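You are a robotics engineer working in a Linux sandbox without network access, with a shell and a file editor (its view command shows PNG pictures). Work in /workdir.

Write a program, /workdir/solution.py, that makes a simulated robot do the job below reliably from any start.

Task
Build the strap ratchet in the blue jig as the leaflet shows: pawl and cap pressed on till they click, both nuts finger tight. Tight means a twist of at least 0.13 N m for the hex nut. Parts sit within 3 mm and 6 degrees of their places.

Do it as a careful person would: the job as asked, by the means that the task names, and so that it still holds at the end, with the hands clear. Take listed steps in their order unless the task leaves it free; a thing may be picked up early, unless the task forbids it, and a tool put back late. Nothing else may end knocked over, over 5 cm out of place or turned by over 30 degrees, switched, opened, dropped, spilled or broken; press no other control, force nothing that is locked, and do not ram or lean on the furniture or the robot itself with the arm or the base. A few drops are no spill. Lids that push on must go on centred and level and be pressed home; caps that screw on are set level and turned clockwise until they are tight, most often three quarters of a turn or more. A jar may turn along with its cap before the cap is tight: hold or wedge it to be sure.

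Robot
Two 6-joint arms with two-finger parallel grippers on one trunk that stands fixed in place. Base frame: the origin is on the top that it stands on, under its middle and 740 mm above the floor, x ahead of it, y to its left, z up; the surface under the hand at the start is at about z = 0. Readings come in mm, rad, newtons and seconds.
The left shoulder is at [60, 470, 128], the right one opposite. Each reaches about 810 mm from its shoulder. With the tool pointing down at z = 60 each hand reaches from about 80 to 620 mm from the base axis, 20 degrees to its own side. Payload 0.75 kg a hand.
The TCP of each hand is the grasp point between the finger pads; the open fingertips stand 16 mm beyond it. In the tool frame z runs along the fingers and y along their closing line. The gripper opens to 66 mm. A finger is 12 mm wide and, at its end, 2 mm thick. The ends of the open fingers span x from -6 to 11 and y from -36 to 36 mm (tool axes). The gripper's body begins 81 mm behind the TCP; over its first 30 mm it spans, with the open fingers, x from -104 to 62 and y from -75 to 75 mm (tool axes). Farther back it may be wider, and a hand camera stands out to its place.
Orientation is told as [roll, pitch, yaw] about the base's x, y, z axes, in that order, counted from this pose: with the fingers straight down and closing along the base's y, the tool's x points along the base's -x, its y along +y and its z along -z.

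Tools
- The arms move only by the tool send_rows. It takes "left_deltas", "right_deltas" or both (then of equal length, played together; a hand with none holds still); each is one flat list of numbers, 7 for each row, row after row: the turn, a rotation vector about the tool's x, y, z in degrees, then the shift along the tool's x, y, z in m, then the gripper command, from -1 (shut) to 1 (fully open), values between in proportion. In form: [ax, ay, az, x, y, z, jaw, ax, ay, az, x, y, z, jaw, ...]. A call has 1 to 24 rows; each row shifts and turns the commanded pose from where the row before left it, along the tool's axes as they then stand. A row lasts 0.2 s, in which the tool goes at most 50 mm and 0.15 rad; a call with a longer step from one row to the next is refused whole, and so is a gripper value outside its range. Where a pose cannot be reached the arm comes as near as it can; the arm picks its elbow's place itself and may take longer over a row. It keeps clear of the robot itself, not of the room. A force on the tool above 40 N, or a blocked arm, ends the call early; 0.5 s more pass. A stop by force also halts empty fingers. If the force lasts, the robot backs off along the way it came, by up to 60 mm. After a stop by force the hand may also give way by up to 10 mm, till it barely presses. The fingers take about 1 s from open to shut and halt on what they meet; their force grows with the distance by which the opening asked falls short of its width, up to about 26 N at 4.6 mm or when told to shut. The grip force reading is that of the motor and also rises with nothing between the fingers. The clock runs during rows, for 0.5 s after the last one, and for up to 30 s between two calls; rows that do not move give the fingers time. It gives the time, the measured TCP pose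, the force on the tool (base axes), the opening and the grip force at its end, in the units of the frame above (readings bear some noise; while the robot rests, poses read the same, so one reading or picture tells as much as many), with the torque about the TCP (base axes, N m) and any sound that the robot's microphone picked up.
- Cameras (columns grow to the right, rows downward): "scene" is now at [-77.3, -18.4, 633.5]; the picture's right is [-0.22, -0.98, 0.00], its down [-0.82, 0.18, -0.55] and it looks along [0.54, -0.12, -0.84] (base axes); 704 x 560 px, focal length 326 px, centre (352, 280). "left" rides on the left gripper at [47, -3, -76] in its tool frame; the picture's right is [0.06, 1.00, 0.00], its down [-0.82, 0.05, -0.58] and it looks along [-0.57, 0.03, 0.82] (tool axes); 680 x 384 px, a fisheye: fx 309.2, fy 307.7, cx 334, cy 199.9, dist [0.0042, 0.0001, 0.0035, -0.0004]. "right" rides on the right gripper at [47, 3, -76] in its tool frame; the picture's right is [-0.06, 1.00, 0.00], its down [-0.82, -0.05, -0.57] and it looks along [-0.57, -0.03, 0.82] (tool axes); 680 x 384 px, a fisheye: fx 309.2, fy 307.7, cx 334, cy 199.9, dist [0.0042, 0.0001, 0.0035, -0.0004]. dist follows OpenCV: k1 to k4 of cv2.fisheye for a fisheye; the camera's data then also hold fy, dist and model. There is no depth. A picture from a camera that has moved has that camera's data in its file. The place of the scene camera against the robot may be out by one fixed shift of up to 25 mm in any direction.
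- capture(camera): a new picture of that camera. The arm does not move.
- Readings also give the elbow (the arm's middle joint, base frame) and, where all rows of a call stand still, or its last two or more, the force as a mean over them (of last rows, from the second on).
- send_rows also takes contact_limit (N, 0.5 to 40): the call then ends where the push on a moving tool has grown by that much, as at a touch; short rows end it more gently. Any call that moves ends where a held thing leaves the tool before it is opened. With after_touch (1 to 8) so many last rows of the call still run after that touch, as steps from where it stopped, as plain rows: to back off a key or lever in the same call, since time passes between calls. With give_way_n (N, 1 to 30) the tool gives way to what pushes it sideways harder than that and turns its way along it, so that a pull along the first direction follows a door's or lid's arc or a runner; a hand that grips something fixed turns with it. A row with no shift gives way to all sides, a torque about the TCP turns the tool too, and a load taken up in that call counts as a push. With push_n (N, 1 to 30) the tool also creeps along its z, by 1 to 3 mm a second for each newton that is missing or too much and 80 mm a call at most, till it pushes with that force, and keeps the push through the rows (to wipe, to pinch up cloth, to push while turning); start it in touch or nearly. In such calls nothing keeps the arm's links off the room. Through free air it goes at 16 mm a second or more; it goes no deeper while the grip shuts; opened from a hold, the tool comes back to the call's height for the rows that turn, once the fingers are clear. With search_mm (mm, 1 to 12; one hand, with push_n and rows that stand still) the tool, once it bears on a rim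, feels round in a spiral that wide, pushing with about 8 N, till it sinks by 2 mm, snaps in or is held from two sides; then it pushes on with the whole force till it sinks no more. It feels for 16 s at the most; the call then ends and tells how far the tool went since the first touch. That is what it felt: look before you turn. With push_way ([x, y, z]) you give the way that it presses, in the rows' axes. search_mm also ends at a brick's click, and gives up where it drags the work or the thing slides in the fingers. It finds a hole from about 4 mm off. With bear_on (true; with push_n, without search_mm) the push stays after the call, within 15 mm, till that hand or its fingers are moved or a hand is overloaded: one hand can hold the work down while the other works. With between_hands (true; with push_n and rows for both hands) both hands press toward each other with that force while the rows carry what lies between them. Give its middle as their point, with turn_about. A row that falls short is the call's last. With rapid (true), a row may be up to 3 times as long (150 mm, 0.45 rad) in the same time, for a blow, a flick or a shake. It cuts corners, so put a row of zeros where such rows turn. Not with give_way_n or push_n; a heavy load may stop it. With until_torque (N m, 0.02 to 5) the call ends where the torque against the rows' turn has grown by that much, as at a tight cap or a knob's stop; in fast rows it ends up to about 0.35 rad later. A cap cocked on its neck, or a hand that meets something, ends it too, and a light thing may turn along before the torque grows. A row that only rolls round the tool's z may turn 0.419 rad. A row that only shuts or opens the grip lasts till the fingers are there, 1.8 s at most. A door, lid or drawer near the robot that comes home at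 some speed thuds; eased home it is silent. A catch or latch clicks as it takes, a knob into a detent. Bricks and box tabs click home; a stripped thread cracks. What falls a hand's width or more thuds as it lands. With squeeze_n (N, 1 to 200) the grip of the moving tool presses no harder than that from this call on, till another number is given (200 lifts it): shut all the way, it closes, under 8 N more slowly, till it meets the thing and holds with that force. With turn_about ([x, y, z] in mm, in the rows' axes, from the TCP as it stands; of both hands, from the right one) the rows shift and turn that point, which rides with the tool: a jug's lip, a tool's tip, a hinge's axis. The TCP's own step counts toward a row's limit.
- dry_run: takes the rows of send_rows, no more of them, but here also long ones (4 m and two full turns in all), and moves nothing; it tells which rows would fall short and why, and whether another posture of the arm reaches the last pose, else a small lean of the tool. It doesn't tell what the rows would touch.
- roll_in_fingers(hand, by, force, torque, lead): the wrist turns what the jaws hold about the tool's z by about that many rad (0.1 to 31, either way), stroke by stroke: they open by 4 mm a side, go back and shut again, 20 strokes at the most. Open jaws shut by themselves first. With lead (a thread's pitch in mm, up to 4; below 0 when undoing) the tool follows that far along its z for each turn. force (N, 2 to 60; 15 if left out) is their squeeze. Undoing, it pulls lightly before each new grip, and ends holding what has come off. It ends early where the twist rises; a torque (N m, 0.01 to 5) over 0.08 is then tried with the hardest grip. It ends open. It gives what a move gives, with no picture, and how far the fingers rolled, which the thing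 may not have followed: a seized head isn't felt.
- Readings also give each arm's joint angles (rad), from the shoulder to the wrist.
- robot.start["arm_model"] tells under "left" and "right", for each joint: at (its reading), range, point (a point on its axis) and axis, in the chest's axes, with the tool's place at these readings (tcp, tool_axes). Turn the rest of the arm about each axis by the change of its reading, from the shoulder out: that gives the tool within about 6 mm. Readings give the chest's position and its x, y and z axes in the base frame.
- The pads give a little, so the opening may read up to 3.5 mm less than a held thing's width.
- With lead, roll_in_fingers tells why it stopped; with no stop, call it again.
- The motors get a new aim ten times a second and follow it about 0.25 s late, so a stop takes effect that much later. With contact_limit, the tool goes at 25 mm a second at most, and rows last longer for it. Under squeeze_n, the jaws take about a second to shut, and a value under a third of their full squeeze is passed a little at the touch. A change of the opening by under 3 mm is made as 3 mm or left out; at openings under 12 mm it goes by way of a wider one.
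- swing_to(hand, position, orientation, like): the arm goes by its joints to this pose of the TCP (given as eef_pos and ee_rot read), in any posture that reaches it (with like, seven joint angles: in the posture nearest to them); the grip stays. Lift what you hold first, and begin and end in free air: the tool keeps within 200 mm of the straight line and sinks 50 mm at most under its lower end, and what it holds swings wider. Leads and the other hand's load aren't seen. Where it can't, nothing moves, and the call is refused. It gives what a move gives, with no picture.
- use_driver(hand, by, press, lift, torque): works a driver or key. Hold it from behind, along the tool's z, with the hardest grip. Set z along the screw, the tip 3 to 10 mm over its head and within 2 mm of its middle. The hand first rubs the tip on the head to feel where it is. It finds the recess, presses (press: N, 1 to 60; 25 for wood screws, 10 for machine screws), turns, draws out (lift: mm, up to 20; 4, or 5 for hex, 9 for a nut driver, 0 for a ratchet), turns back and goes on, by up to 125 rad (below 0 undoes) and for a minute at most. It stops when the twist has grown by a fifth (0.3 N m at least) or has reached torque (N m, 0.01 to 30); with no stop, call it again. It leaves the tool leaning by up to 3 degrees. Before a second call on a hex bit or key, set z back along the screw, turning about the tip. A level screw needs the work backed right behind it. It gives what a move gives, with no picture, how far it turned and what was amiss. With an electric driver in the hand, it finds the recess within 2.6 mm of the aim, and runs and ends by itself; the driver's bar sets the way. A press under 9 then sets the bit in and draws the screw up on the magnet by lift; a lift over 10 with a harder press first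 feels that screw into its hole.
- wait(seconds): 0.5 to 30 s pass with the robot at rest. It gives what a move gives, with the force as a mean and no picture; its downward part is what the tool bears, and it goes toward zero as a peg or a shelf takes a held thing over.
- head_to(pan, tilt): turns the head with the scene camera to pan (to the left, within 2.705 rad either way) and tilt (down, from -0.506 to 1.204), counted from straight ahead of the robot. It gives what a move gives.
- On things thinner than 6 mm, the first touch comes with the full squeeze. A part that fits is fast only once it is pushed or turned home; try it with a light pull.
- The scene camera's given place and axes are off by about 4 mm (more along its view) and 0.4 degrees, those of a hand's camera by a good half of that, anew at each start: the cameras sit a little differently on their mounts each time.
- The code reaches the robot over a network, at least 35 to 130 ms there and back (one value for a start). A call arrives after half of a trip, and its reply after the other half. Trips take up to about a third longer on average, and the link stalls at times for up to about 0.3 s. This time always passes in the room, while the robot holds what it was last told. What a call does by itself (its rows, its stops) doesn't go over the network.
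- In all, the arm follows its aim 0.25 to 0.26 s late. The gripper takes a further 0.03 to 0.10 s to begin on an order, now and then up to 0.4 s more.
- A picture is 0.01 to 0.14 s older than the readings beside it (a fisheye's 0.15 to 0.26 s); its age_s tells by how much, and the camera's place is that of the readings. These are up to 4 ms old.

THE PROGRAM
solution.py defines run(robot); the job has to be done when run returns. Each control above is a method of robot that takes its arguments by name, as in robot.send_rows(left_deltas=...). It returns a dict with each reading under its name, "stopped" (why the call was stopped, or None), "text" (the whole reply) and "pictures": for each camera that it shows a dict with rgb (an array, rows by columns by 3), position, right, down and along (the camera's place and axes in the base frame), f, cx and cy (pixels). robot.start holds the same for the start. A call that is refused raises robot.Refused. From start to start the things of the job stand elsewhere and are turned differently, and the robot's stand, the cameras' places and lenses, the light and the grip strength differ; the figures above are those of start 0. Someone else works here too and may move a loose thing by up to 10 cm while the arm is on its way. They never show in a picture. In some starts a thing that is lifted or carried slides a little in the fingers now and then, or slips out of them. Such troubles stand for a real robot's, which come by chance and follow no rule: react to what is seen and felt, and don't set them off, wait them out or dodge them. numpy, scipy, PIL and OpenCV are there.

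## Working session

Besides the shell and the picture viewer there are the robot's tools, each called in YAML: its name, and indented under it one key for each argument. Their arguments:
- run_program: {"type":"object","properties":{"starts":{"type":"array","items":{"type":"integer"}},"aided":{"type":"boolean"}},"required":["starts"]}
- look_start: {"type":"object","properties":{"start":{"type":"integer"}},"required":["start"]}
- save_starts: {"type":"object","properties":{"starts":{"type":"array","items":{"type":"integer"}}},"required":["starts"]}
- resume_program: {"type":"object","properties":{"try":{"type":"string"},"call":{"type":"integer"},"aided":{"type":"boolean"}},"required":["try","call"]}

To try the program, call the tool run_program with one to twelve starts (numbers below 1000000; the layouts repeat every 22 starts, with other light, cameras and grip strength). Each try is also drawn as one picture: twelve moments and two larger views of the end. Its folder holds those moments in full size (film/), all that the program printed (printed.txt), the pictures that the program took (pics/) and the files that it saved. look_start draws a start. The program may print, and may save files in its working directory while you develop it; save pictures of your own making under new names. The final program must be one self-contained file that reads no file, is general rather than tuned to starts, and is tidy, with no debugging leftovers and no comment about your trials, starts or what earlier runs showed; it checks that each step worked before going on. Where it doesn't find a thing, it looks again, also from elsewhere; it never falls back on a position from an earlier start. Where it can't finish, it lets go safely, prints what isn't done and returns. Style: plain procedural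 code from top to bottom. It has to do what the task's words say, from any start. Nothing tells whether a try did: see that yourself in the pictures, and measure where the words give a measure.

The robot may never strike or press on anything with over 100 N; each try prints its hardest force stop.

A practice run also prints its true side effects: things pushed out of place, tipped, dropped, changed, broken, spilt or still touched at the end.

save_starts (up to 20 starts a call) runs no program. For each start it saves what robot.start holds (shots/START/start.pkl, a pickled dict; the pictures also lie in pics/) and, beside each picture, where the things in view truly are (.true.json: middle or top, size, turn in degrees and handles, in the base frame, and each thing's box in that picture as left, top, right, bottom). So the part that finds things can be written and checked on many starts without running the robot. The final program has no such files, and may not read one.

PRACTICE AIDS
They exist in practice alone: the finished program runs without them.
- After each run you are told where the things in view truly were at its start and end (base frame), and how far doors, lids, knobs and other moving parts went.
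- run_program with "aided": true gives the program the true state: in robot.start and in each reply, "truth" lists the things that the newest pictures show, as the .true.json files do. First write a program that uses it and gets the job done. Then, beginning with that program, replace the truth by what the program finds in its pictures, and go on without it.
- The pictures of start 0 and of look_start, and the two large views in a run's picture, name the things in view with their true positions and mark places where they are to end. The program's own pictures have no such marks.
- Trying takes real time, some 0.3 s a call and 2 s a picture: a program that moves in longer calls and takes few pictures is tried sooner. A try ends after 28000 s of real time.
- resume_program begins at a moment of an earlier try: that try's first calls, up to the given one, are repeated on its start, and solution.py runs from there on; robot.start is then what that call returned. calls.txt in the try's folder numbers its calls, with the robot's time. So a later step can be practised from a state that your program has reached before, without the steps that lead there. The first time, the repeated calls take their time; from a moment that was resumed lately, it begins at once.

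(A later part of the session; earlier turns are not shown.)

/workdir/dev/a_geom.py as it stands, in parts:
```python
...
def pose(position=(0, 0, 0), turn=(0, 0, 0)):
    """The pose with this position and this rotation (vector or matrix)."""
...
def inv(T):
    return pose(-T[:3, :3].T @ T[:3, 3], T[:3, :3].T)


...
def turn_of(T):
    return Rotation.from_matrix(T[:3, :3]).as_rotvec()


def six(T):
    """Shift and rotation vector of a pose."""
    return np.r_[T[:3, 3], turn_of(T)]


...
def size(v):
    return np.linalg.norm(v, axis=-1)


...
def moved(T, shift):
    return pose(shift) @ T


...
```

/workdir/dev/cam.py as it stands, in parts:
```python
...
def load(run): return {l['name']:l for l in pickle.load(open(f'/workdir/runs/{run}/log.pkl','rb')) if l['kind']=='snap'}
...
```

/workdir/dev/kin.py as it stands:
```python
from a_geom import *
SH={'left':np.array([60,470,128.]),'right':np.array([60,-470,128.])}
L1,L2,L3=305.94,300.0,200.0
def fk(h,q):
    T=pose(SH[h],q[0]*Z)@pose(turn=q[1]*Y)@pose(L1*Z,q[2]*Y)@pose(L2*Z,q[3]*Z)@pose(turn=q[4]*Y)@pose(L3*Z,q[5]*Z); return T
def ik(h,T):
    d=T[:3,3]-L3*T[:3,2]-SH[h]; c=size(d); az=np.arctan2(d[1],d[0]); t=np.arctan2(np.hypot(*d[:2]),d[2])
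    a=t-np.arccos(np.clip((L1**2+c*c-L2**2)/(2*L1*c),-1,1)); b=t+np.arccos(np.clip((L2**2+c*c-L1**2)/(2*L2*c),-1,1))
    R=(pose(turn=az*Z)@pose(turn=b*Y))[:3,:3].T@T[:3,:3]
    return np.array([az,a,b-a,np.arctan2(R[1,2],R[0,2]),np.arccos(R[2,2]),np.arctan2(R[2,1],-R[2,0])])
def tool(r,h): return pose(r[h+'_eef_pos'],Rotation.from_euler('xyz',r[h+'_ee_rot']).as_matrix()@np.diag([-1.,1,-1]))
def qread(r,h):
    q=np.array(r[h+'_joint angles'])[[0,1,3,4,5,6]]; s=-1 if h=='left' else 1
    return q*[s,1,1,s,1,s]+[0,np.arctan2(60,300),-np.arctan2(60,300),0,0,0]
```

```bash
cd /workdir/dev; cat > f4.py <<'E'
from kin import *
import pickle
np.set_printoptions(precision=1,suppress=True,linewidth=200)
for i,run in enumerate(('007_start22','007_start17')):
    L=[l for l in pickle.load(open(f'../runs/{run}/log.pkl','rb')) if l['kind']=='go']
    for j,h in enumerate(('right','left')):
        G=[l for l in L if l['h']==h]
        d=np.array([ik(h,tool(l['r'],h))-qread(l['r'],h) for l in G]); print(run,h,'ik-read mrad',1e3*d.mean(0),1e3*d.std(0))
        qc=np.array([ik(h,pose(*l['cmd'])) for l in G]); qm=np.array([ik(h,tool(l['r'],h)) for l in G]); t=np.array([l['r']['clock'] for l in G])
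        e=1e3*(qm-qc); dq=1e3*np.diff(qc,axis=0)
        for k in range(6):
            up=e[1:][dq[:,k]>40,k]; dn=e[1:][dq[:,k]<-40,k]; print('   j',k,'up %.1f+-%.1f down %.1f+-%.1f'%(up.mean(),up.std(),dn.mean(),dn.std()),end=';')
        print()
        if i==0 and j==0:
            for n in range(len(G)-47,len(G)-22): print('dt %.1f'%(t[n]-t[n-1]),'dcmd',dq[n-1],'dmeas',1e3*(qm[n]-qm[n-1]),'err',e[n])
E
python3 f4.py
```

```text
007_start22 right ik-read mrad [-0.  -2.   1.4  0.1 -0.3  0.6] [0.7 0.9 1.3 0.8 1.2 1. ]
   j 0 up -0.2+-2.7 down 1.6+-3.6;   j 1 up -7.1+-12.9 down 18.8+-8.4;   j 2 up -5.4+-5.7 down 9.4+-6.6;   j 3 up -4.6+-4.6 down -2.4+-3.0;   j 4 up -5.9+-5.0 down 1.4+-4.2;   j 5 up -3.4+-4.5 down 3.0+-5.2;
dt 3.7 dcmd [-238.3  321.5 -529.6  430.1   19.6 1502.2] dmeas [-232.5  283.  -512.6  425.3   12.5 1490. ] err [  6.1 -11.6   8.7  -7.    0.9  -2.9]
dt 0.8 dcmd [10.2 13.4 -5.1  0.  -8.4 10.2] dmeas [  4.6  19.  -12.8  -0.   -6.2  10.6] err [ 0.5 -6.   1.  -7.1  3.1 -2.4]
dt 1.4 dcmd [ 11.8  -1.9  23.5   0.  -21.6  11.8] dmeas [ 11.6   1.3  10.8  -0.2 -21.1  10.7] err [  0.2  -2.8 -11.7  -7.2   3.6  -3.5]
dt 0.8 dcmd [-1.4  5.1 -9.7  0.   4.6 -1.4] dmeas [ 0.  -0.1  0.8  0.  -0.7  0. ] err [ 1.7 -8.  -1.2 -7.2 -1.7 -2.1]
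dt 0.8 dcmd [-13.6 -32.4  61.5   0.  -29.  -13.6] dmeas [-10.8   1.3  49.6   0.4 -21.   -8.7] err [  4.5  25.8 -13.   -6.9   6.3   2.9]
dt 0.7 dcmd [ -0.6  31.  -50.1   0.   19.1  -0.6] dmeas [ -1.6  -0.5 -28.   -0.2   7.5  -1.6] err [ 3.5 -5.7  9.1 -7.  -5.3  1.9]
dt 0.8 dcmd [  0.1 -45.8 105.9   0.  -60.1   0.1] dmeas [  0.   -7.2  86.1   0.2 -48.9  -0.6] err [  3.4  33.  -10.8  -6.8   5.9   1.1]
dt 1.0 dcmd [  0.7  -7.9  41.    0.  -33.1   0.7] dmeas [ -0.1 -11.1  45.3  -0.  -36.1   0.2] err [ 2.6 29.7 -6.5 -6.8  2.8  0.5]
dt 0.8 dcmd [  0.5   3.  -13.3   0.   10.3   0.5] dmeas [ 0.  -0.2 -0.2  0.   2.5 -0. ] err [ 2.1 26.5  6.5 -6.8 -5.   0. ]
dt 1.4 dcmd [ 34.7  25.2 -29.2   0.    4.   34.7] dmeas [ 33.5   0.3 -22.8   0.1   1.7  32.5] err [ 0.9  1.6 12.9 -6.7 -7.3 -2.2]
dt 1.4 dcmd [-12.1  11.7 -24.5   0.   12.8 -12.1] dmeas [ -7.9  -0.3 -28.1   1.6  16.4  -8. ] err [  5.1 -10.4   9.3  -5.1  -3.7   1.9]
dt 1.4 dcmd [ 3.9 -4.  -3.6  0.   7.5  3.9] dmeas [ -1.3  -0.1 -11.2   1.9   9.2  -1.4] err [-0.2 -6.4  1.6 -3.2 -2.1 -3.4]
dt 0.8 dcmd [ -4.3  26.3 -49.5   0.   23.3  -4.3] dmeas [ -0.1  21.8 -41.6  -1.   20.8  -0.2] err [  4.  -10.9   9.5  -4.2  -4.5   0.7]
dt 0.8 dcmd [ -0.9 -18.8  29.2   0.  -10.4  -0.9] dmeas [-0.4  0.8 10.9 -0.7 -2.7 -0.4] err [ 4.5  8.7 -8.7 -4.9  3.2  1.2]
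dt 1.3 dcmd [ -8.8  36.7 -96.1   0.   59.4  -8.8] dmeas [ -9.6  22.3 -88.2   1.8  55.9  -9.7] err [ 3.8 -5.7 -0.8 -3.1 -0.4  0.4]
dt 0.8 dcmd [ -4.9 -11.7  26.4   0.  -14.7  -4.9] dmeas [-4.5  2.8 10.6  0.2 -4.4 -3.5] err [  4.2   8.8 -16.6  -3.    9.9   1.8]
dt 1.4 dcmd [ -5.7 -15.2  14.2   0.    1.   -5.7] dmeas [-6.3 -2.  17.5  0.1 -3.5 -5.2] err [  3.7  22.  -13.4  -2.9   5.4   2.3]
dt 0.8 dcmd [-1.2 -4.8  5.4  0.  -0.5 -1.2] dmeas [-1.   0.9  2.3 -1.   0.9 -0.1] err [  3.8  27.7 -16.5  -3.8   6.9   3.4]
dt 1.0 dcmd [ -8.1  29.7 -78.5   0.   48.8  -8.1] dmeas [ -9.   -1.5 -56.4   0.8  39.9 -12.1] err [ 2.9 -3.6  5.6 -3.  -2.  -0.6]
dt 1.4 dcmd [  5.9 -19.6  43.9   0.  -24.3   5.9] dmeas [  2.1   0.6  20.4   0.  -12.    3.2] err [ -0.9  16.6 -17.9  -3.   10.2  -3.4]
dt 1.4 dcmd [-2.5  1.6 -3.2  0.   1.6 -2.5] dmeas [-0.1  0.4  6.8 -0.  -4.1 -1.1] err [ 1.5 15.4 -7.9 -3.   4.5 -2. ]
dt 1.4 dcmd [-2.  -8.1 10.8  0.  -2.7 -2. ] dmeas [ 0.3 -2.3 10.7  0.  -3.4  1.3] err [ 3.8 21.2 -8.  -3.   3.8  1.3]
dt 0.8 dcmd [ 0.5 -4.4  4.7  0.  -0.3  0.5] dmeas [-0.5 -0.4  5.  -1.  -0.7 -1.6] err [ 2.8 25.2 -7.7 -4.   3.5 -0.8]
dt 1.4 dcmd [ 12.7   9.1 -21.4   0.   12.3  12.7] dmeas [ 8.1 -0.6 -7.7  1.2  5.3  8.2] err [-1.8 15.4  6.1 -2.9 -3.5 -5.3]
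dt 1.4 dcmd [ -0.6 -30.3  40.3   0.  -10.1  -0.6] dmeas [  0.7 -13.4  27.6  -0.9  -2.2   1.6] err [-0.5 32.3 -6.7 -3.7  4.4 -3.1]
007_start22 left ik-read mrad [ 0.  -1.9  1.5 -0.  -0.2 -0.7] [0.7 1.  1.4 1.  1.2 0.8]
   j 0 up -3.6+-1.8 down 0.8+-1.9;   j 1 up -16.0+-6.0 down 23.4+-6.9;   j 2 up -1.3+-8.4 down 14.7+-8.9;   j 3 up 0.7+-3.2 down 5.0+-3.9;   j 4 up -6.7+-5.8 down 1.0+-5.5;   j 5 up -3.4+-4.1 down 6.4+-3.3;
007_start17 right ik-read mrad [-0.1 -1.9  1.4  0.2 -0.1  0.7] [0.7 0.9 1.2 1.  1.1 1. ]
   j 0 up -1.5+-2.0 down 0.8+-2.4;   j 1 up -8.9+-8.5 down 22.2+-9.9;   j 2 up -9.5+-7.6 down 6.6+-7.7;   j 3 up -3.8+-5.1 down -1.4+-5.7;   j 4 up -2.9+-4.8 down 5.8+-4.8;   j 5 up -2.5+-3.7 down 5.1+-4.5;
007_start17 left ik-read mrad [-0.2 -2.   1.5  0.3 -0.2 -1.1] [0.7 0.9 1.3 0.9 1.  0.9]
   j 0 up -1.8+-2.2 down 3.4+-2.1;   j 1 up -7.5+-5.6 down 31.6+-8.2;   j 2 up -9.1+-7.5 down 7.8+-9.2;   j 3 up 0.1+-4.3 down 4.8+-3.1;   j 4 up -3.6+-6.7 down 5.8+-5.3;   j 5 up -2.5+-3.7 down 6.8+-5.1;
```

```bash
cd /workdir/dev; cat > f5.py <<'E'
import kin
from kin import *
import pickle
from scipy.optimize import least_squares
np.set_printoptions(precision=2,suppress=True,linewidth=200)
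L=[l for run in('007_start22','007_start17') for l in pickle.load(open(f'../runs/{run}/log.pkl','rb')) if l['kind']=='go'][::2]
def res(v):
    kin.L1,kin.L2,kin.L3=v[:3]; o=[]
    for l in L:
        T=fk(l['h'],qread(l['r'],l['h'])+np.array([0,v[3],v[4],0,v[5],0])*1e-3)@pose([v[7],v[8],0]); T[2,3]+=v[6]; e=six(inv(T)@tool(l['r'],l['h'])); o+=list(e*[1,1,1,300,300,300])
    return np.array(o)
s=least_squares(res,[305.94,300,200,0,0,0,0,0,0]); print(s.x,s.fun.reshape(-1,6).std(0))
E
python3 f5.py; cd ..; cat dev/a_geom.py | sed -n '1,/^# -* shapes/p' > solution.py; sed 1d dev/kin.py >> solution.py; cat >> solution.py <<'E'
import pickle
def run(robot):
    h='right'; r=robot.start; cmd=tool(r,h); log=[]
    def goto(T,n=1,rest=0,tag=''):
        nonlocal cmd,r
        D=inv(cmd)@T; n=max(n,int(size(D[:3,3])/35)+1,int(size(turn_of(D))/0.13)+1); rows=[];A=cmd
        for i in range(1,n+1):
            B=cmd@pose(D[:3,3]*i/n,turn_of(D)*i/n); S=inv(A)@B; rows+=[*np.degrees(turn_of(S)),*S[:3,3]/1000,1]; A=B
        r=robot.send_rows(right_deltas=[float(x) for x in rows+[0,0,0,0,0,0,1]*rest]); cmd=T
        log.append((tag,r['clock'],ik(h,cmd),ik(h,tool(r,h)),qread(r,h),r['right_force'],cmd,tool(r,h)))
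    T0=pose([300,-40,190],pose(turn=1.05*Z)[:3,:3]@np.diag([-1.,1,-1])); q0=ik(h,T0)
    goto(T0,tag='init')
    for i in range(6): goto(T0,tag='still')
    r=robot.wait(seconds=5); log.append(('wait',r['clock'],ik(h,cmd),ik(h,tool(r,h)),qread(r,h),r['right_force'],cmd,tool(r,h)))
    for j,st in((1,4),(2,3),(0,1.5),(4,2),(3,2)):
        for k in list(range(1,13))+list(range(11,-7,-1)): goto(fk(h,q0+np.eye(6)[j]*k*st*1e-3),tag=f'j{j}')
        goto(T0,tag='back')
    for i in range(6):
        goto(moved(T0,[0,0,30]),tag='up'); goto(T0,n=(1,1,1,5,5,5)[i],tag='rep'); goto(T0,tag='rep2')
    goto(moved(T0,[0,0,30]),tag='up')
    for i in range(20): goto(moved(T0,[0,0,28-2*i]),tag='down')
    pickle.dump(log,open('log.pkl','wb'))
E
```

```text
[305.84 299.88 199.68  -1.35   0.71  -0.06  -0.17  -0.04  -0.01] [0.23 0.28 0.35 0.29 0.32 0.39]
```

run_program:
  starts: [2]

```text
start 2: the program ran to its end; ended at 166 s after 202 calls; force stops 0; side effects: none; picture: runs/008_start2/film.png
truly, at the start (base frame, mm): slotted spool middle [531.0, -182.0, 49.0], turned -80.0 degrees; lower handle arm middle [467.0, 323.0, 67.0], turned -98.0 degrees; toothed wheel middle [334.0, -175.0, 23.0], turned -89.0 degrees; lower frame plate middle [392.0, 327.0, 59.0], turned -98.0 degrees; spacer sleeve middle [271.0, 34.0, 27.0], turned -17.0 degrees; handle grip middle [498.0, -108.0, 35.0], turned -63.0 degrees; upper frame plate middle [318.0, 337.0, 28.0], turned -98.0 degrees; toothed wheel middle [335.0, -275.0, 23.0], turned -89.0 degrees; upper handle arm middle [244.0, 353.0, 23.0], turned -98.0 degrees; locking pawl middle [447.0, -86.0, 7.0], turned -97.0 degrees; spool cap middle [383.0, -419.0, 7.0], turned -157.0 degrees; hex nut middle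 [195.0, -24.0, 6.0], turned -135.0 degrees; hex nut middle [513.0, -270.0, 6.0], turned -78.0 degrees; ratchet parts board middle [335.0, -235.0, 14.0], turned -89.0 degrees; plate rest middle [358.0, 335.0, 11.0], turned -98.0 degrees; leaflet middle [645.0, 117.0, 133.0], turned -93.0 degrees
truly, at the end (base frame, mm): slotted spool middle [531.0, -182.0, 49.0], turned -80.0 degrees; lower handle arm middle [467.0, 323.0, 67.0], turned -98.0 degrees; toothed wheel middle [334.0, -175.0, 23.0], turned -89.0 degrees; lower frame plate middle [392.0, 327.0, 59.0], turned -98.0 degrees; spacer sleeve middle [271.0, 34.0, 27.0], turned -17.0 degrees; handle grip middle [498.0, -108.0, 35.0], turned -63.0 degrees; upper frame plate middle [318.0, 337.0, 28.0], turned -98.0 degrees; toothed wheel middle [335.0, -275.0, 23.0], turned -89.0 degrees; upper handle arm middle [244.0, 353.0, 23.0], turned -98.0 degrees; locking pawl middle [447.0, -86.0, 7.0], turned -97.0 degrees; spool cap middle [383.0, -419.0, 7.0], turned -157.0 degrees; hex nut middle [195.0, -24.0, 6.0], turned -135.0 degrees; hex nut middle [513.0, -270.0, 6.0], turned -78.0 degrees; ratchet parts board middle [335.0, -235.0, 14.0], turned -89.0 degrees; plate rest middle [358.0, 335.0, 11.0], turned -98.0 degrees; leaflet middle [645.0, 117.0, 133.0], turned -93.0 degrees
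```

```bash
cd /workdir; python3 - <<'E'
import pickle,numpy as np,glob
np.set_printoptions(precision=1,suppress=True,linewidth=220)
L=pickle.load(open(sorted(glob.glob('runs/*_start2/log.pkl'))[-1],'rb'))
q0=L[0][2]
for l in L[:8]: print(l[0],l[1],1e3*(l[3]-q0),l[5])
for j in(1,2,0,4,3):
    G=[l for l in L if l[0]==f'j{j}']; print('j',j); print(' cmd',np.array([1e3*(l[2]-q0)[j] for l in G])); print(' got',np.array([1e3*(l[3]-q0)[j] for l in G])); print(' others sd',np.array([1e3*(l[3]-q0) for l in G]).std(0))
for l in L:
    if l[0] in('rep','rep2','down'): print(l[0],1e3*(l[3]-l[2]),(l[7]-l[6])[:3,3],l[5])
E
```

```text
init 2.4 [ -1.3 -10.    5.3  -2.1   0.7   9.5] [-9.6, -15.3, -6.4]
still 3.2 [-1.  -8.8  3.8 -2.1  1.1  9.8] [-7.7, -14.2, -6.9]
still 3.9 [-0.8 -8.9  3.6 -2.1  0.3  9. ] [-6.8, -14.1, -5.6]
still 4.7 [-0.9 -8.3  2.6 -2.1  0.7  8.9] [-6.6, -13.2, -5.1]
still 5.5 [-0.6 -8.1  1.9 -2.1  1.2  9.2] [-6.9, -12.1, -3.6]
still 6.2 [-0.5 -7.7  1.2 -2.1  1.5  9.3] [-6.0, -11.5, -4.7]
still 7.0 [-0.4 -7.3  0.6 -2.1  1.7  9.4] [-4.3, -11.4, -4.5]
wait 12.6 [ 0.4 -5.8 -1.5 -2.1  2.3 10.3] [-4.9, -7.2, -1.5]
j 1
 cmd [  4.   8.  12.  16.  20.  24.  28.  32.  36.  40.  44.  48.  44.  40.  36.  32.  28.  24.  20.  16.  12.   8.   4.   0.  -4.  -8. -12. -16. -20. -24.]
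 got [-3.9 -3.3  2.7  4.1  5.  12.2 15.4 24.3 24.4 25.  31.6 37.9 38.6 38.3 39.9 39.9 39.7 38.5 39.4 37.2 37.1 37.  32.1 29.4 28.2 15.8 15.9 16.2  6.9  0.2]
 others sd [ 0.6 14.7  3.4  1.   3.3  2. ]
j 2
 cmd [  3.   6.   9.  12.  15.  18.  21.  24.  27.  30.  33.  36.  33.  30.  27.  24.  21.  18.  15.  12.   9.   6.   3.   0.  -3.  -6.  -9. -12. -15. -18.]
 got [  6.4   6.4  12.8  13.9  21.2  22.8  23.6  26.   27.9  34.3  33.8  36.2  39.3  38.3  40.8  33.4  31.5  25.7  21.5  22.8  21.7  12.   10.6  10.2  12.4  -0.1  -0.5  -2.5  -1.4 -10.9]
 others sd [ 0.4  0.8 13.8  0.4  2.3  0.4]
j 0
 cmd [ 1.5  3.   4.5  6.   7.5  9.  10.5 12.  13.5 15.  16.5 18.  16.5 15.  13.5 12.  10.5  9.   7.5  6.   4.5  3.   1.5  0.  -1.5 -3.  -4.5 -6.  -7.5 -9. ]
 got [ 1.4  1.4  2.6  3.6  4.9  6.3  9.1  9.3 11.5 13.2 15.3 15.8 15.9 15.8 15.8 15.8 15.6 12.4 12.2 10.7 10.1  8.9  8.1  5.4  5.2  2.3  2.   0.5  0.2 -3.7]
 others sd [5.7 0.8 3.1 1.  4.1 2. ]
j 4
 cmd [  2.   4.   6.   8.  10.  12.  14.  16.  18.  20.  22.  24.  22.  20.  18.  16.  14.  12.  10.   8.   6.   4.   2.  -0.  -2.  -4.  -6.  -8. -10. -12.]
 got [ 2.4  1.6  4.   2.7  6.7  6.8  7.8  8.3 10.  11.2 10.  12.4 11.8 11.1 11.1 14.4 15.4 15.9 15.9 12.2 13.3  1.9 -0.4  0.3 -4.3 -4.6 -4.9 -6.7 -6.7 -9.9]
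 others sd [1.1 1.1 2.9 0.7 7.5 0.8]
j 3
 cmd [  2.   4.   6.   8.  10.  12.  14.  16.  18.  20.  22.  24.  22.  20.  18.  16.  14.  12.  10.   8.   6.   4.   2.   0.  -2.  -4.  -6.  -8. -10. -12.]
 got [ -1.9  -1.9  -1.9  -1.9   2.1   2.1   5.1   5.1   9.1   9.1   9.1  12.1  12.1  12.1  12.1  12.1   9.2   9.2   9.2   9.2   9.2  -1.9   0.1   0.1  -2.9  -7.   -7.   -7.  -10.  -10. ]
 others sd [0.4 0.9 4.5 7.1 2.4 0.8]
rep [ 1.9  3.2  8.4 -6.9 -2.5  4.3] [ 0.  -0.9 -4.1] [6.3, 10.6, 4.2]
rep2 [  1.8   1.5  18.7  -6.9 -10.1   4.3] [-0.2 -1.3 -6.3] [6.9, 12.3, 5.5]
rep [ 1.6  2.6  4.1 -6.9 -1.6  4. ] [ 0.4 -0.5 -2.5] [7.0, 10.6, 4.2]
rep2 [ 1.8  1.  11.2 -6.9 -7.   4.2] [ 0.2 -0.7 -3.8] [4.8, 10.5, 5.8]
rep [ 2.   3.1  5.6 -6.9 -1.6  4.5] [ 0.1 -0.6 -3.2] [5.8, 10.4, 4.8]
rep2 [ 1.6  1.1 14.  -6.9 -7.9  4.1] [ 0.1 -1.  -4.7] [6.1, 11.1, 5.1]
rep [ 1.8  3.4  2.4 -6.9 -0.7  4.2] [ 0.4 -0.3 -2.4] [5.3, 9.7, 5.0]
rep2 [ 1.9  2.7  4.6 -6.9 -2.2  4.3] [ 0.3 -0.4 -2.7] [5.3, 9.2, 4.0]
rep [ 1.9  2.  12.8 -6.9 -5.7  4.3] [-0.1 -1.1 -4.8] [6.9, 11.0, 5.0]
rep2 [ 1.8  2.4 12.7 -6.9 -5.1  4.2] [-0.1 -1.2 -5. ] [6.7, 11.2, 5.6]
rep [ 2.   2.2  6.9 -6.9 -1.9  4.4] [ 0.  -0.8 -3.1] [6.3, 10.9, 5.0]
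rep2 [ 2.2  1.8  9.2 -6.9 -3.8  2.6] [-0.1 -0.8 -3.6] [6.5, 10.7, 4.1]
down [  1.9 -14.    4.6  -5.2   1.4   3.9] [-1.  -2.   5.5] [3.4, 4.3, 6.1]
down [  2.1 -12.    0.8  -5.3   1.4   4.1] [-0.7 -1.3  5.7] [2.2, 4.7, 5.8]
down [ 2.1 -9.2  1.4 -5.2  1.8  4.2] [-0.7 -1.2  4.1] [2.9, 5.5, 6.0]
down [ 2.5 -8.   5.2 -5.2 -2.1  4.7] [-0.7 -0.8  2.4] [3.8, 7.1, 5.8]
down [ 2.3 -6.1  1.6 -5.1  0.5  4.4] [-0.5 -0.7  2.5] [3.2, 6.8, 6.5]
down [ 1.9 -3.8  7.9 -5.  -2.1  4.2] [-0.5 -1.  -0.5] [4.8, 8.6, 6.4]
down [ 2.4 -2.9  7.5 -5.  -2.5  4.7] [-0.6 -0.7 -0.8] [5.1, 8.6, 6.9]
down [ 2.3 -2.1  5.9 -5.  -1.7  4.6] [-0.5 -0.6 -0.7] [5.9, 9.3, 6.1]
down [ 2.1  0.8  7.2 -4.9 -0.8  4.5] [-0.5 -0.8 -2.5] [6.2, 10.4, 6.1]
down [ 2.2  2.4  2.4 -5.   0.3  4.6] [-0.2 -0.2 -1.9] [5.6, 10.4, 5.4]
down [ 2.4  3.   4.8 -4.9 -0.7  2.9] [-0.4 -0.3 -2.9] [5.8, 11.4, 4.2]
down [ 2.1  3.   9.8 -4.9 -3.7  2.6] [-0.4 -0.6 -4.4] [7.3, 11.0, 6.1]
down [ 2.1  4.3  6.3 -4.9 -1.5  2.6] [-0.3 -0.4 -4. ] [6.8, 10.9, 5.7]
down [ 1.9  5.  10.5 -4.9 -5.5  2.5] [-0.2 -0.4 -5.6] [6.8, 12.4, 4.4]
down [ 2.4  5.6  5.1 -4.9 -1.7  3. ] [-0.3 -0.1 -4.3] [7.5, 11.8, 4.6]
down [ 2.3  7.9  2.1 -4.9 -0.9  2.9] [ 0.   0.3 -4.5] [6.9, 11.1, 5.1]
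down [ 1.8  6.6  7.8 -4.9 -4.4  2.5] [ 0.  -0.2 -5.6] [7.1, 12.3, 4.8]
down [ 2.4  9.   4.2 -4.8  0.8  3.1] [-0.4 -0.3 -5.7] [7.3, 12.9, 5.3]
down [ 2.2  7.5 11.7 -4.8 -5.2  3. ] [-0.5 -0.6 -7.2] [8.3, 13.3, 5.0]
down [ 2.3  7.4  5.9 -4.9 -3.2  3.1] [-0.2  0.  -5.4] [7.6, 11.8, 4.3]
```

```bash
cd /workdir && ls -la dev runs && cat dev/a_geom.py
```

```text
dev:
total 76
drwxr-xr-x 2 agent agent  4096 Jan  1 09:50 .
drwxr-xr-x 7 agent agent  4096 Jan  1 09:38 ..
-rw-r--r-- 1 agent agent 11455 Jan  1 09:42 a_geom.py
-rw-r--r-- 1 agent agent  1356 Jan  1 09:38 cam.py
-rw-r--r-- 1 agent agent   575 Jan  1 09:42 f1.py
-rw-r--r-- 1 agent agent  2039 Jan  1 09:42 f2.py
-rw-r--r-- 1 agent agent  1506 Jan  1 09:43 f3.py
-rw-r--r-- 1 agent agent   998 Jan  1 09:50 f4.py
-rw-r--r-- 1 agent agent   631 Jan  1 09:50 f5.py
-rw-r--r-- 1 agent agent  3809 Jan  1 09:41 fitshape.py
-rw-r--r-- 1 agent agent  1345 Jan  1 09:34 jigs.py
-rw-r--r-- 1 agent agent   939 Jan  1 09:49 kin.py
-rw-r--r-- 1 agent agent   428 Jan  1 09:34 mont.py
-rw-r--r-- 1 agent agent  4568 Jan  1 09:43 params.py
-rw-r--r-- 1 agent agent  2235 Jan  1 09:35 probe_lib.py
-rw-r--r-- 1 agent agent  1162 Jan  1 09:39 viz.py

runs:
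total 36
drwxr-xr-x 9 agent agent 4096 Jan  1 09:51 .
drwxr-xr-x 7 agent agent 4096 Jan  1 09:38 ..
drwxr-xr-x 3 agent agent 4096 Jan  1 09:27 002_start20
drwxr-xr-x 4 agent agent 4096 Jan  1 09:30 004_start0
drwxr-xr-x 4 agent agent 4096 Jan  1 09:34 005_start0
drwxr-xr-x 4 agent agent 4096 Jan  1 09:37 006_start0
drwxr-xr-x 4 agent agent 4096 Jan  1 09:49 007_start17
drwxr-xr-x 4 agent agent 4096 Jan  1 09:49 007_start22
drwxr-xr-x 4 agent agent 4096 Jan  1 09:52 008_start2
import cv2
import numpy as np
from scipy.spatial import ConvexHull
from scipy.spatial.transform import Rotation

# Lengths are in mm and angles in rad. A pose is a 4 x 4 matrix.

X, Y, Z = np.eye(3)


# ---------------------------------------------------------------- poses

def pose(position=(0, 0, 0), turn=(0, 0, 0)):
    """The pose with this position and this rotation (vector or matrix)."""
    T = np.eye(4)
    turn = np.asarray(turn, float)
    T[:3, :3] = turn if turn.ndim == 2 else cv2.Rodrigues(turn)[0]
    T[:3, 3] = position
    return T


def inv(T):
    return pose(-T[:3, :3].T @ T[:3, 3], T[:3, :3].T)


def apply(T, points):
    return np.asarray(points, float) @ T[:3, :3].T + T[:3, 3]


def turn_of(T):
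    return Rotation.from_matrix(T[:3, :3]).as_rotvec()


def six(T):
    """Shift and rotation vector of a pose."""
    return np.r_[T[:3, 3], turn_of(T)]


def yaw_of(T):
    return np.arctan2(T[1, 0] - T[0, 1], T[0, 0] + T[1, 1])


def wrap(angle, period=2 * np.pi):
    return (angle + period / 2) % period - period / 2


def size(v):
    return np.linalg.norm(v, axis=-1)


def unit(v):
    return v / (size(v)[..., None] + 1e-12)


def moved(T, shift):
    return pose(shift) @ T


# ---------------------------------------------------------------- shapes

def circle(r, x=0.0, y=0.0, n=32):
    a = np.arange(n) * 2 * np.pi / n
    return np.c_[x + r * np.cos(a), y + r * np.sin(a)]


def box(x0, x1, y0, y1):
    return np.array([[x0, y0], [x1, y0], [x1, y1], [x0, y1]], float)


def link(r0, r1, length):
    """The outline round two circles on the x axis."""
    a = np.arccos((r0 - r1) / length)
    big, small = np.linspace(a, 2 * np.pi - a, 21), np.linspace(-a, a, 17)
    return np.r_[np.c_[r0 * np.cos(big), r0 * np.sin(big)],
                 np.c_[length + r1 * np.cos(small), r1 * np.sin(small)]]


def segment(r, gap, side):
    """What is left of a disc on one side of a slot along x."""
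    a = np.arcsin(gap / 2 / r)
    a = np.linspace(a, np.pi - a, 13)
    return side * np.c_[r * np.cos(a), r * np.sin(a)]


def level(outline, z):
    return np.c_[outline, np.full(len(outline), float(z))]


def hull(points, shrink=0.2):
    """The bounding planes of the convex hull, drawn in a little."""
    planes = np.unique(ConvexHull(points).equations.round(4), axis=0)
    planes[:, -1] += shrink
    return planes


def line(a, b, faces=(0, 0, 0, 0, 0, 0)):
    """Samples of an edge: point, tangent and, where the edge shows only as an outline, its two faces' normals."""
    n = max(1, int(size(b - a) / 2 + 0.37))
    points = a + (np.arange(n)[:, None] + 0.5) / n * (b - a)
    return np.c_[points, np.tile(np.r_[unit(b - a), faces], (n, 1))]


def loop(points):
    return np.vstack([line(a, b) for a, b in zip(points, np.roll(points, -1, 0))])


def prism(outline, z0, z1, holes=(), top=None, ends=(0, 1), paint="steel"):
    """An upright solid. top: its upper outline, where that differs; ends: which of its rims show as edges."""
    rims = level(outline, z0), level(outline if top is None else top, z1)
    edges = [loop(rims[i]) for i in ends]
    normals = unit(np.cross(np.roll(rims[0], -1, 0) - rims[0], rims[1] - rims[0]))
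    for a, b, m, n in zip(*rims, normals, np.roll(normals, 1, 0)):
        edges.append(line(a, b, np.r_[m, n] * (m @ n > 0.85)))
    edges += [loop(level(hole, (z0, z1)[i])) for hole in holes for i in ends]
    corners = np.vstack(rims)
    return dict(corners=corners, planes=hull(corners), holes=[hull(hole, -0.2) for hole in holes],
                edges=np.vstack(edges), paint=paint)


def block(corners):
    """A convex solid that only hides what lies behind it."""
    corners = np.array(corners, float)
    return dict(corners=corners, planes=hull(corners), holes=[], edges=np.zeros((0, 12)), paint="black")


def rod(r, z0, z1, x=0.0, y=0.0, chamfer=0.0, paint="steel"):
    """The solids of a round pin with a chamfered tip."""
    if not chamfer:
        return [prism(circle(r, x, y), z0, z1, paint=paint)]
    return [prism(circle(r, x, y), z0, z1 - chamfer, paint=paint),
            prism(circle(r, x, y), z1 - chamfer, z1, top=circle(r - chamfer, x, y), ends=(1,), paint=paint)]


def shape(solids, marks=()):
    """A part: its solids, and its edges together with those of flat marks on it."""
    return dict(solids=solids, edges=np.vstack([s["edges"] for s in solids] + [loop(m) for m in marks]),
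                corners=np.vstack([s["corners"] for s in solids]))


def hidden(points, eye, things):
    """Which of the points the things, pairs of shape and pose, hide from the eye."""
    result = np.zeros(len(points), bool)
    for part, T in things:
        start = apply(inv(T), eye)
        rays = apply(inv(T), points) - start
        ways = unit(rays)
        for solid in part["solids"]:
            middle = (solid["corners"].min(0) + solid["corners"].max(0)) / 2
            near = size(np.cross(ways, middle - start)) < size(solid["corners"] - middle).max()
            near = np.flatnonzero(near & ~result)
            if not len(near):
                continue
            planes = solid["planes"]
            rate = rays[near] @ planes[:, :3].T + 1e-12
            t = -(planes[:, :3] @ start + planes[:, 3]) / rate
            enter = np.where(rate < 0, t, 0).max(1).clip(0)
            leave = np.where(rate > 0, t, 1).min(1).clip(None, 1)
            hit = enter < leave
            for hole in solid["holes"]:
                a, b = (((start + k[:, None] * rays[near])[:, :2] @ hole[:, :2].T + hole[:, 2]).max(1) < 0
                        for k in (enter, leave))
                hit &= ~(a & b)
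            result[near[hit]] = True
    return result


# ---------------------------------------------------------------- pictures

def camera_pose(picture):
    axes = np.array([picture["right"], picture["down"], picture["along"]], float).T
    return pose(picture["position"], Rotation.from_matrix(axes).as_matrix())


def pixels(picture, points):
    """Where points, given in the camera's axes, lie in the picture."""
    if picture.get("model") == "fisheye":
        r = np.hypot(points[..., 0], points[..., 1]) + 1e-9
        a, k = np.arctan2(r, points[..., 2]), picture["dist"]
        scale = a * (1 + a * a * (k[0] + a * a * (k[1] + a * a * (k[2] + a * a * k[3])))) / r
    else:
        scale = 1 / np.maximum(points[..., 2], 1e-3)
    focal = [picture["f"], picture.get("fy", picture["f"])]
    return points[..., :2] * scale[..., None] * focal + [picture["cx"], picture["cy"]]


def sample(image, uv):
    """The image's values at these places; nothing outside it."""
    flat = uv.reshape(-1, 2).astype(np.float32)
    count = len(flat)
    flat = np.r_[flat, np.zeros((-count % 1024 or 1024, 2), np.float32)].reshape(-1, 1024, 2)
    values = cv2.remap(image, flat, None, cv2.INTER_LINEAR)
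    return values.reshape(-1, *image.shape[2:])[:count].reshape(uv.shape[:-1] + image.shape[2:])


def in_picture(picture, uv, margin=4):
    height, width = picture["rgb"].shape[:2]
    inside = (uv > margin).all(-1) & (uv[..., 0] < width - 1 - margin) & (uv[..., 1] < height - 1 - margin)
    if picture.get("model") == "fisheye":
        inside &= size(uv - [picture["cx"], picture["cy"]]) < 322
    return inside


def prepare(picture):
    """Adds the picture's brightness and colour as three planes, scaled by its overall brightness."""
    rgb = cv2.GaussianBlur(picture["rgb"].astype(np.float32), (0, 0), 0.5)
    red, green, blue = np.moveaxis(rgb / (np.median(rgb) + 10), -1, 0)
    tones = np.dstack([(red + green + blue) / 3, 1.2 * (red - green), 1.2 * (green - blue)])
    return dict(picture, tones=tones.astype(np.float32))


def visible_edges(picture, part, T, others):
    """Points and tangents, in the part's axes, of the edges that show when it stands at T before the camera."""
    edges = part["edges"]
    sight = apply(inv(T), np.zeros(3)) - edges[:, :3]
    edges = edges[(sight * edges[:, 6:9]).sum(1) * (sight * edges[:, 9:12]).sum(1) <= 0]
    points = apply(T, edges[:, :3])
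    keep = in_picture(picture, pixels(picture, points)) & (points[:, 2] > 10)
    keep &= size(np.cross(unit(points), edges[:, 3:6] @ T[:3, :3].T)) > 0.25
    edges, points = edges[keep], points[keep]
    edges = edges[~hidden(points, np.zeros(3), [(part, T)] + list(others))]
    return edges[:, :3], edges[:, 3:6]


def project_edges(picture, T, points, tangents):
    """The edge samples' places in the picture and their normals there."""
    uv = pixels(picture, apply(T, points))
    along = unit(pixels(picture, apply(T, points + 0.2 * tangents)) - uv)
    return uv, along[:, ::-1] * [1, -1]


def edge_steps(picture, uv, normals, reach, keep=3):
    """Offsets along each normal, in pixels, and strengths of the strongest changes in the picture."""
    offsets = np.arange(-reach - 1, reach + 1.01, 0.5)
    across = uv[:, None] + offsets[:, None] * normals[:, None]
    along = (normals[:, ::-1] * [1, -1])[:, None]
    profile = sum(sample(picture["tones"], across + k * along) for k in (-1.5, -0.5, 0.5, 1.5)) / 4
    change = size(profile[:, 3:] - profile[:, :-3])
    before, here, after = change[:, :-2], change[:, 1:-1], change[:, 2:]
    light = (profile[:, 4:-1, 0] + profile[:, 1:-4, 0]) / 2 + 0.3
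    peaks = np.where((here > before) & (here >= after), here / light, 0)
    places = offsets[1:-4] + 0.75 + 0.25 * (after - before) / np.maximum(2 * here - before - after, 1e-6)
    best = np.argsort(-peaks, 1)[:, :keep]
    return np.take_along_axis(places, best, 1), np.take_along_axis(peaks, best, 1)


def edge_weight(strength):
    return np.clip((strength - 0.03) / 0.12, 0, 1) * np.clip(strength / 0.4, 0.3, 1) ** 0.5


def edge_rates(picture, T, points, normals):
    """How far each sample moves along its normal for a small shift and turn of the part in its own axes."""
    base = pixels(picture, apply(T, points))
    rates = np.stack([((pixels(picture, apply(T, points + 0.1 * axis)) - base) * normals).sum(1) / 0.1
                      for axis in (X, Y, Z)], 1)
    return np.c_[rates, np.cross(points, rates)]


def refine(picture, part, T, others, expected, doubt, reaches=(5, 3, 2)):
    """Fits the part's edges to the picture, from T. expected, doubt: the pose known beforehand and its
    covariance in the part's axes. Returns the pose, its covariance and the share of edges that were found."""
    firm = np.linalg.inv(doubt)
    total, found = firm, 0.0
    for reach in reaches:
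        points, tangents = visible_edges(picture, part, T, others)
        if len(points) < 8:
            return T, doubt, 0.0
        uv, normals = project_edges(picture, T, points, tangents)
        places, strengths = edge_steps(picture, uv, normals, reach)
        rates, weights = edge_rates(picture, T, points, normals), edge_weight(strengths)
        off, step = six(inv(expected) @ T), np.zeros(6)
        for spread in np.geomspace(0.6 * reach, max(0.2 * reach, 0.5), 6):
            miss = places - (rates @ step)[:, None]
            odds = weights * np.exp(-0.5 * (miss / spread) ** 2)
            odds *= odds / (odds.sum(1, keepdims=True) + 0.05) / spread ** 2 * 0.3
            total = firm + rates.T @ (odds.sum(1)[:, None] * rates)
            step += np.linalg.solve(total, rates.T @ (odds * miss).sum(1) - firm @ (off + step))
        T = T @ pose(step[:3], step[3:])
        found = ((np.abs(miss) < 1.0) & (strengths > 0.06)).any(1).mean()
    return T, np.linalg.inv(total), found
```

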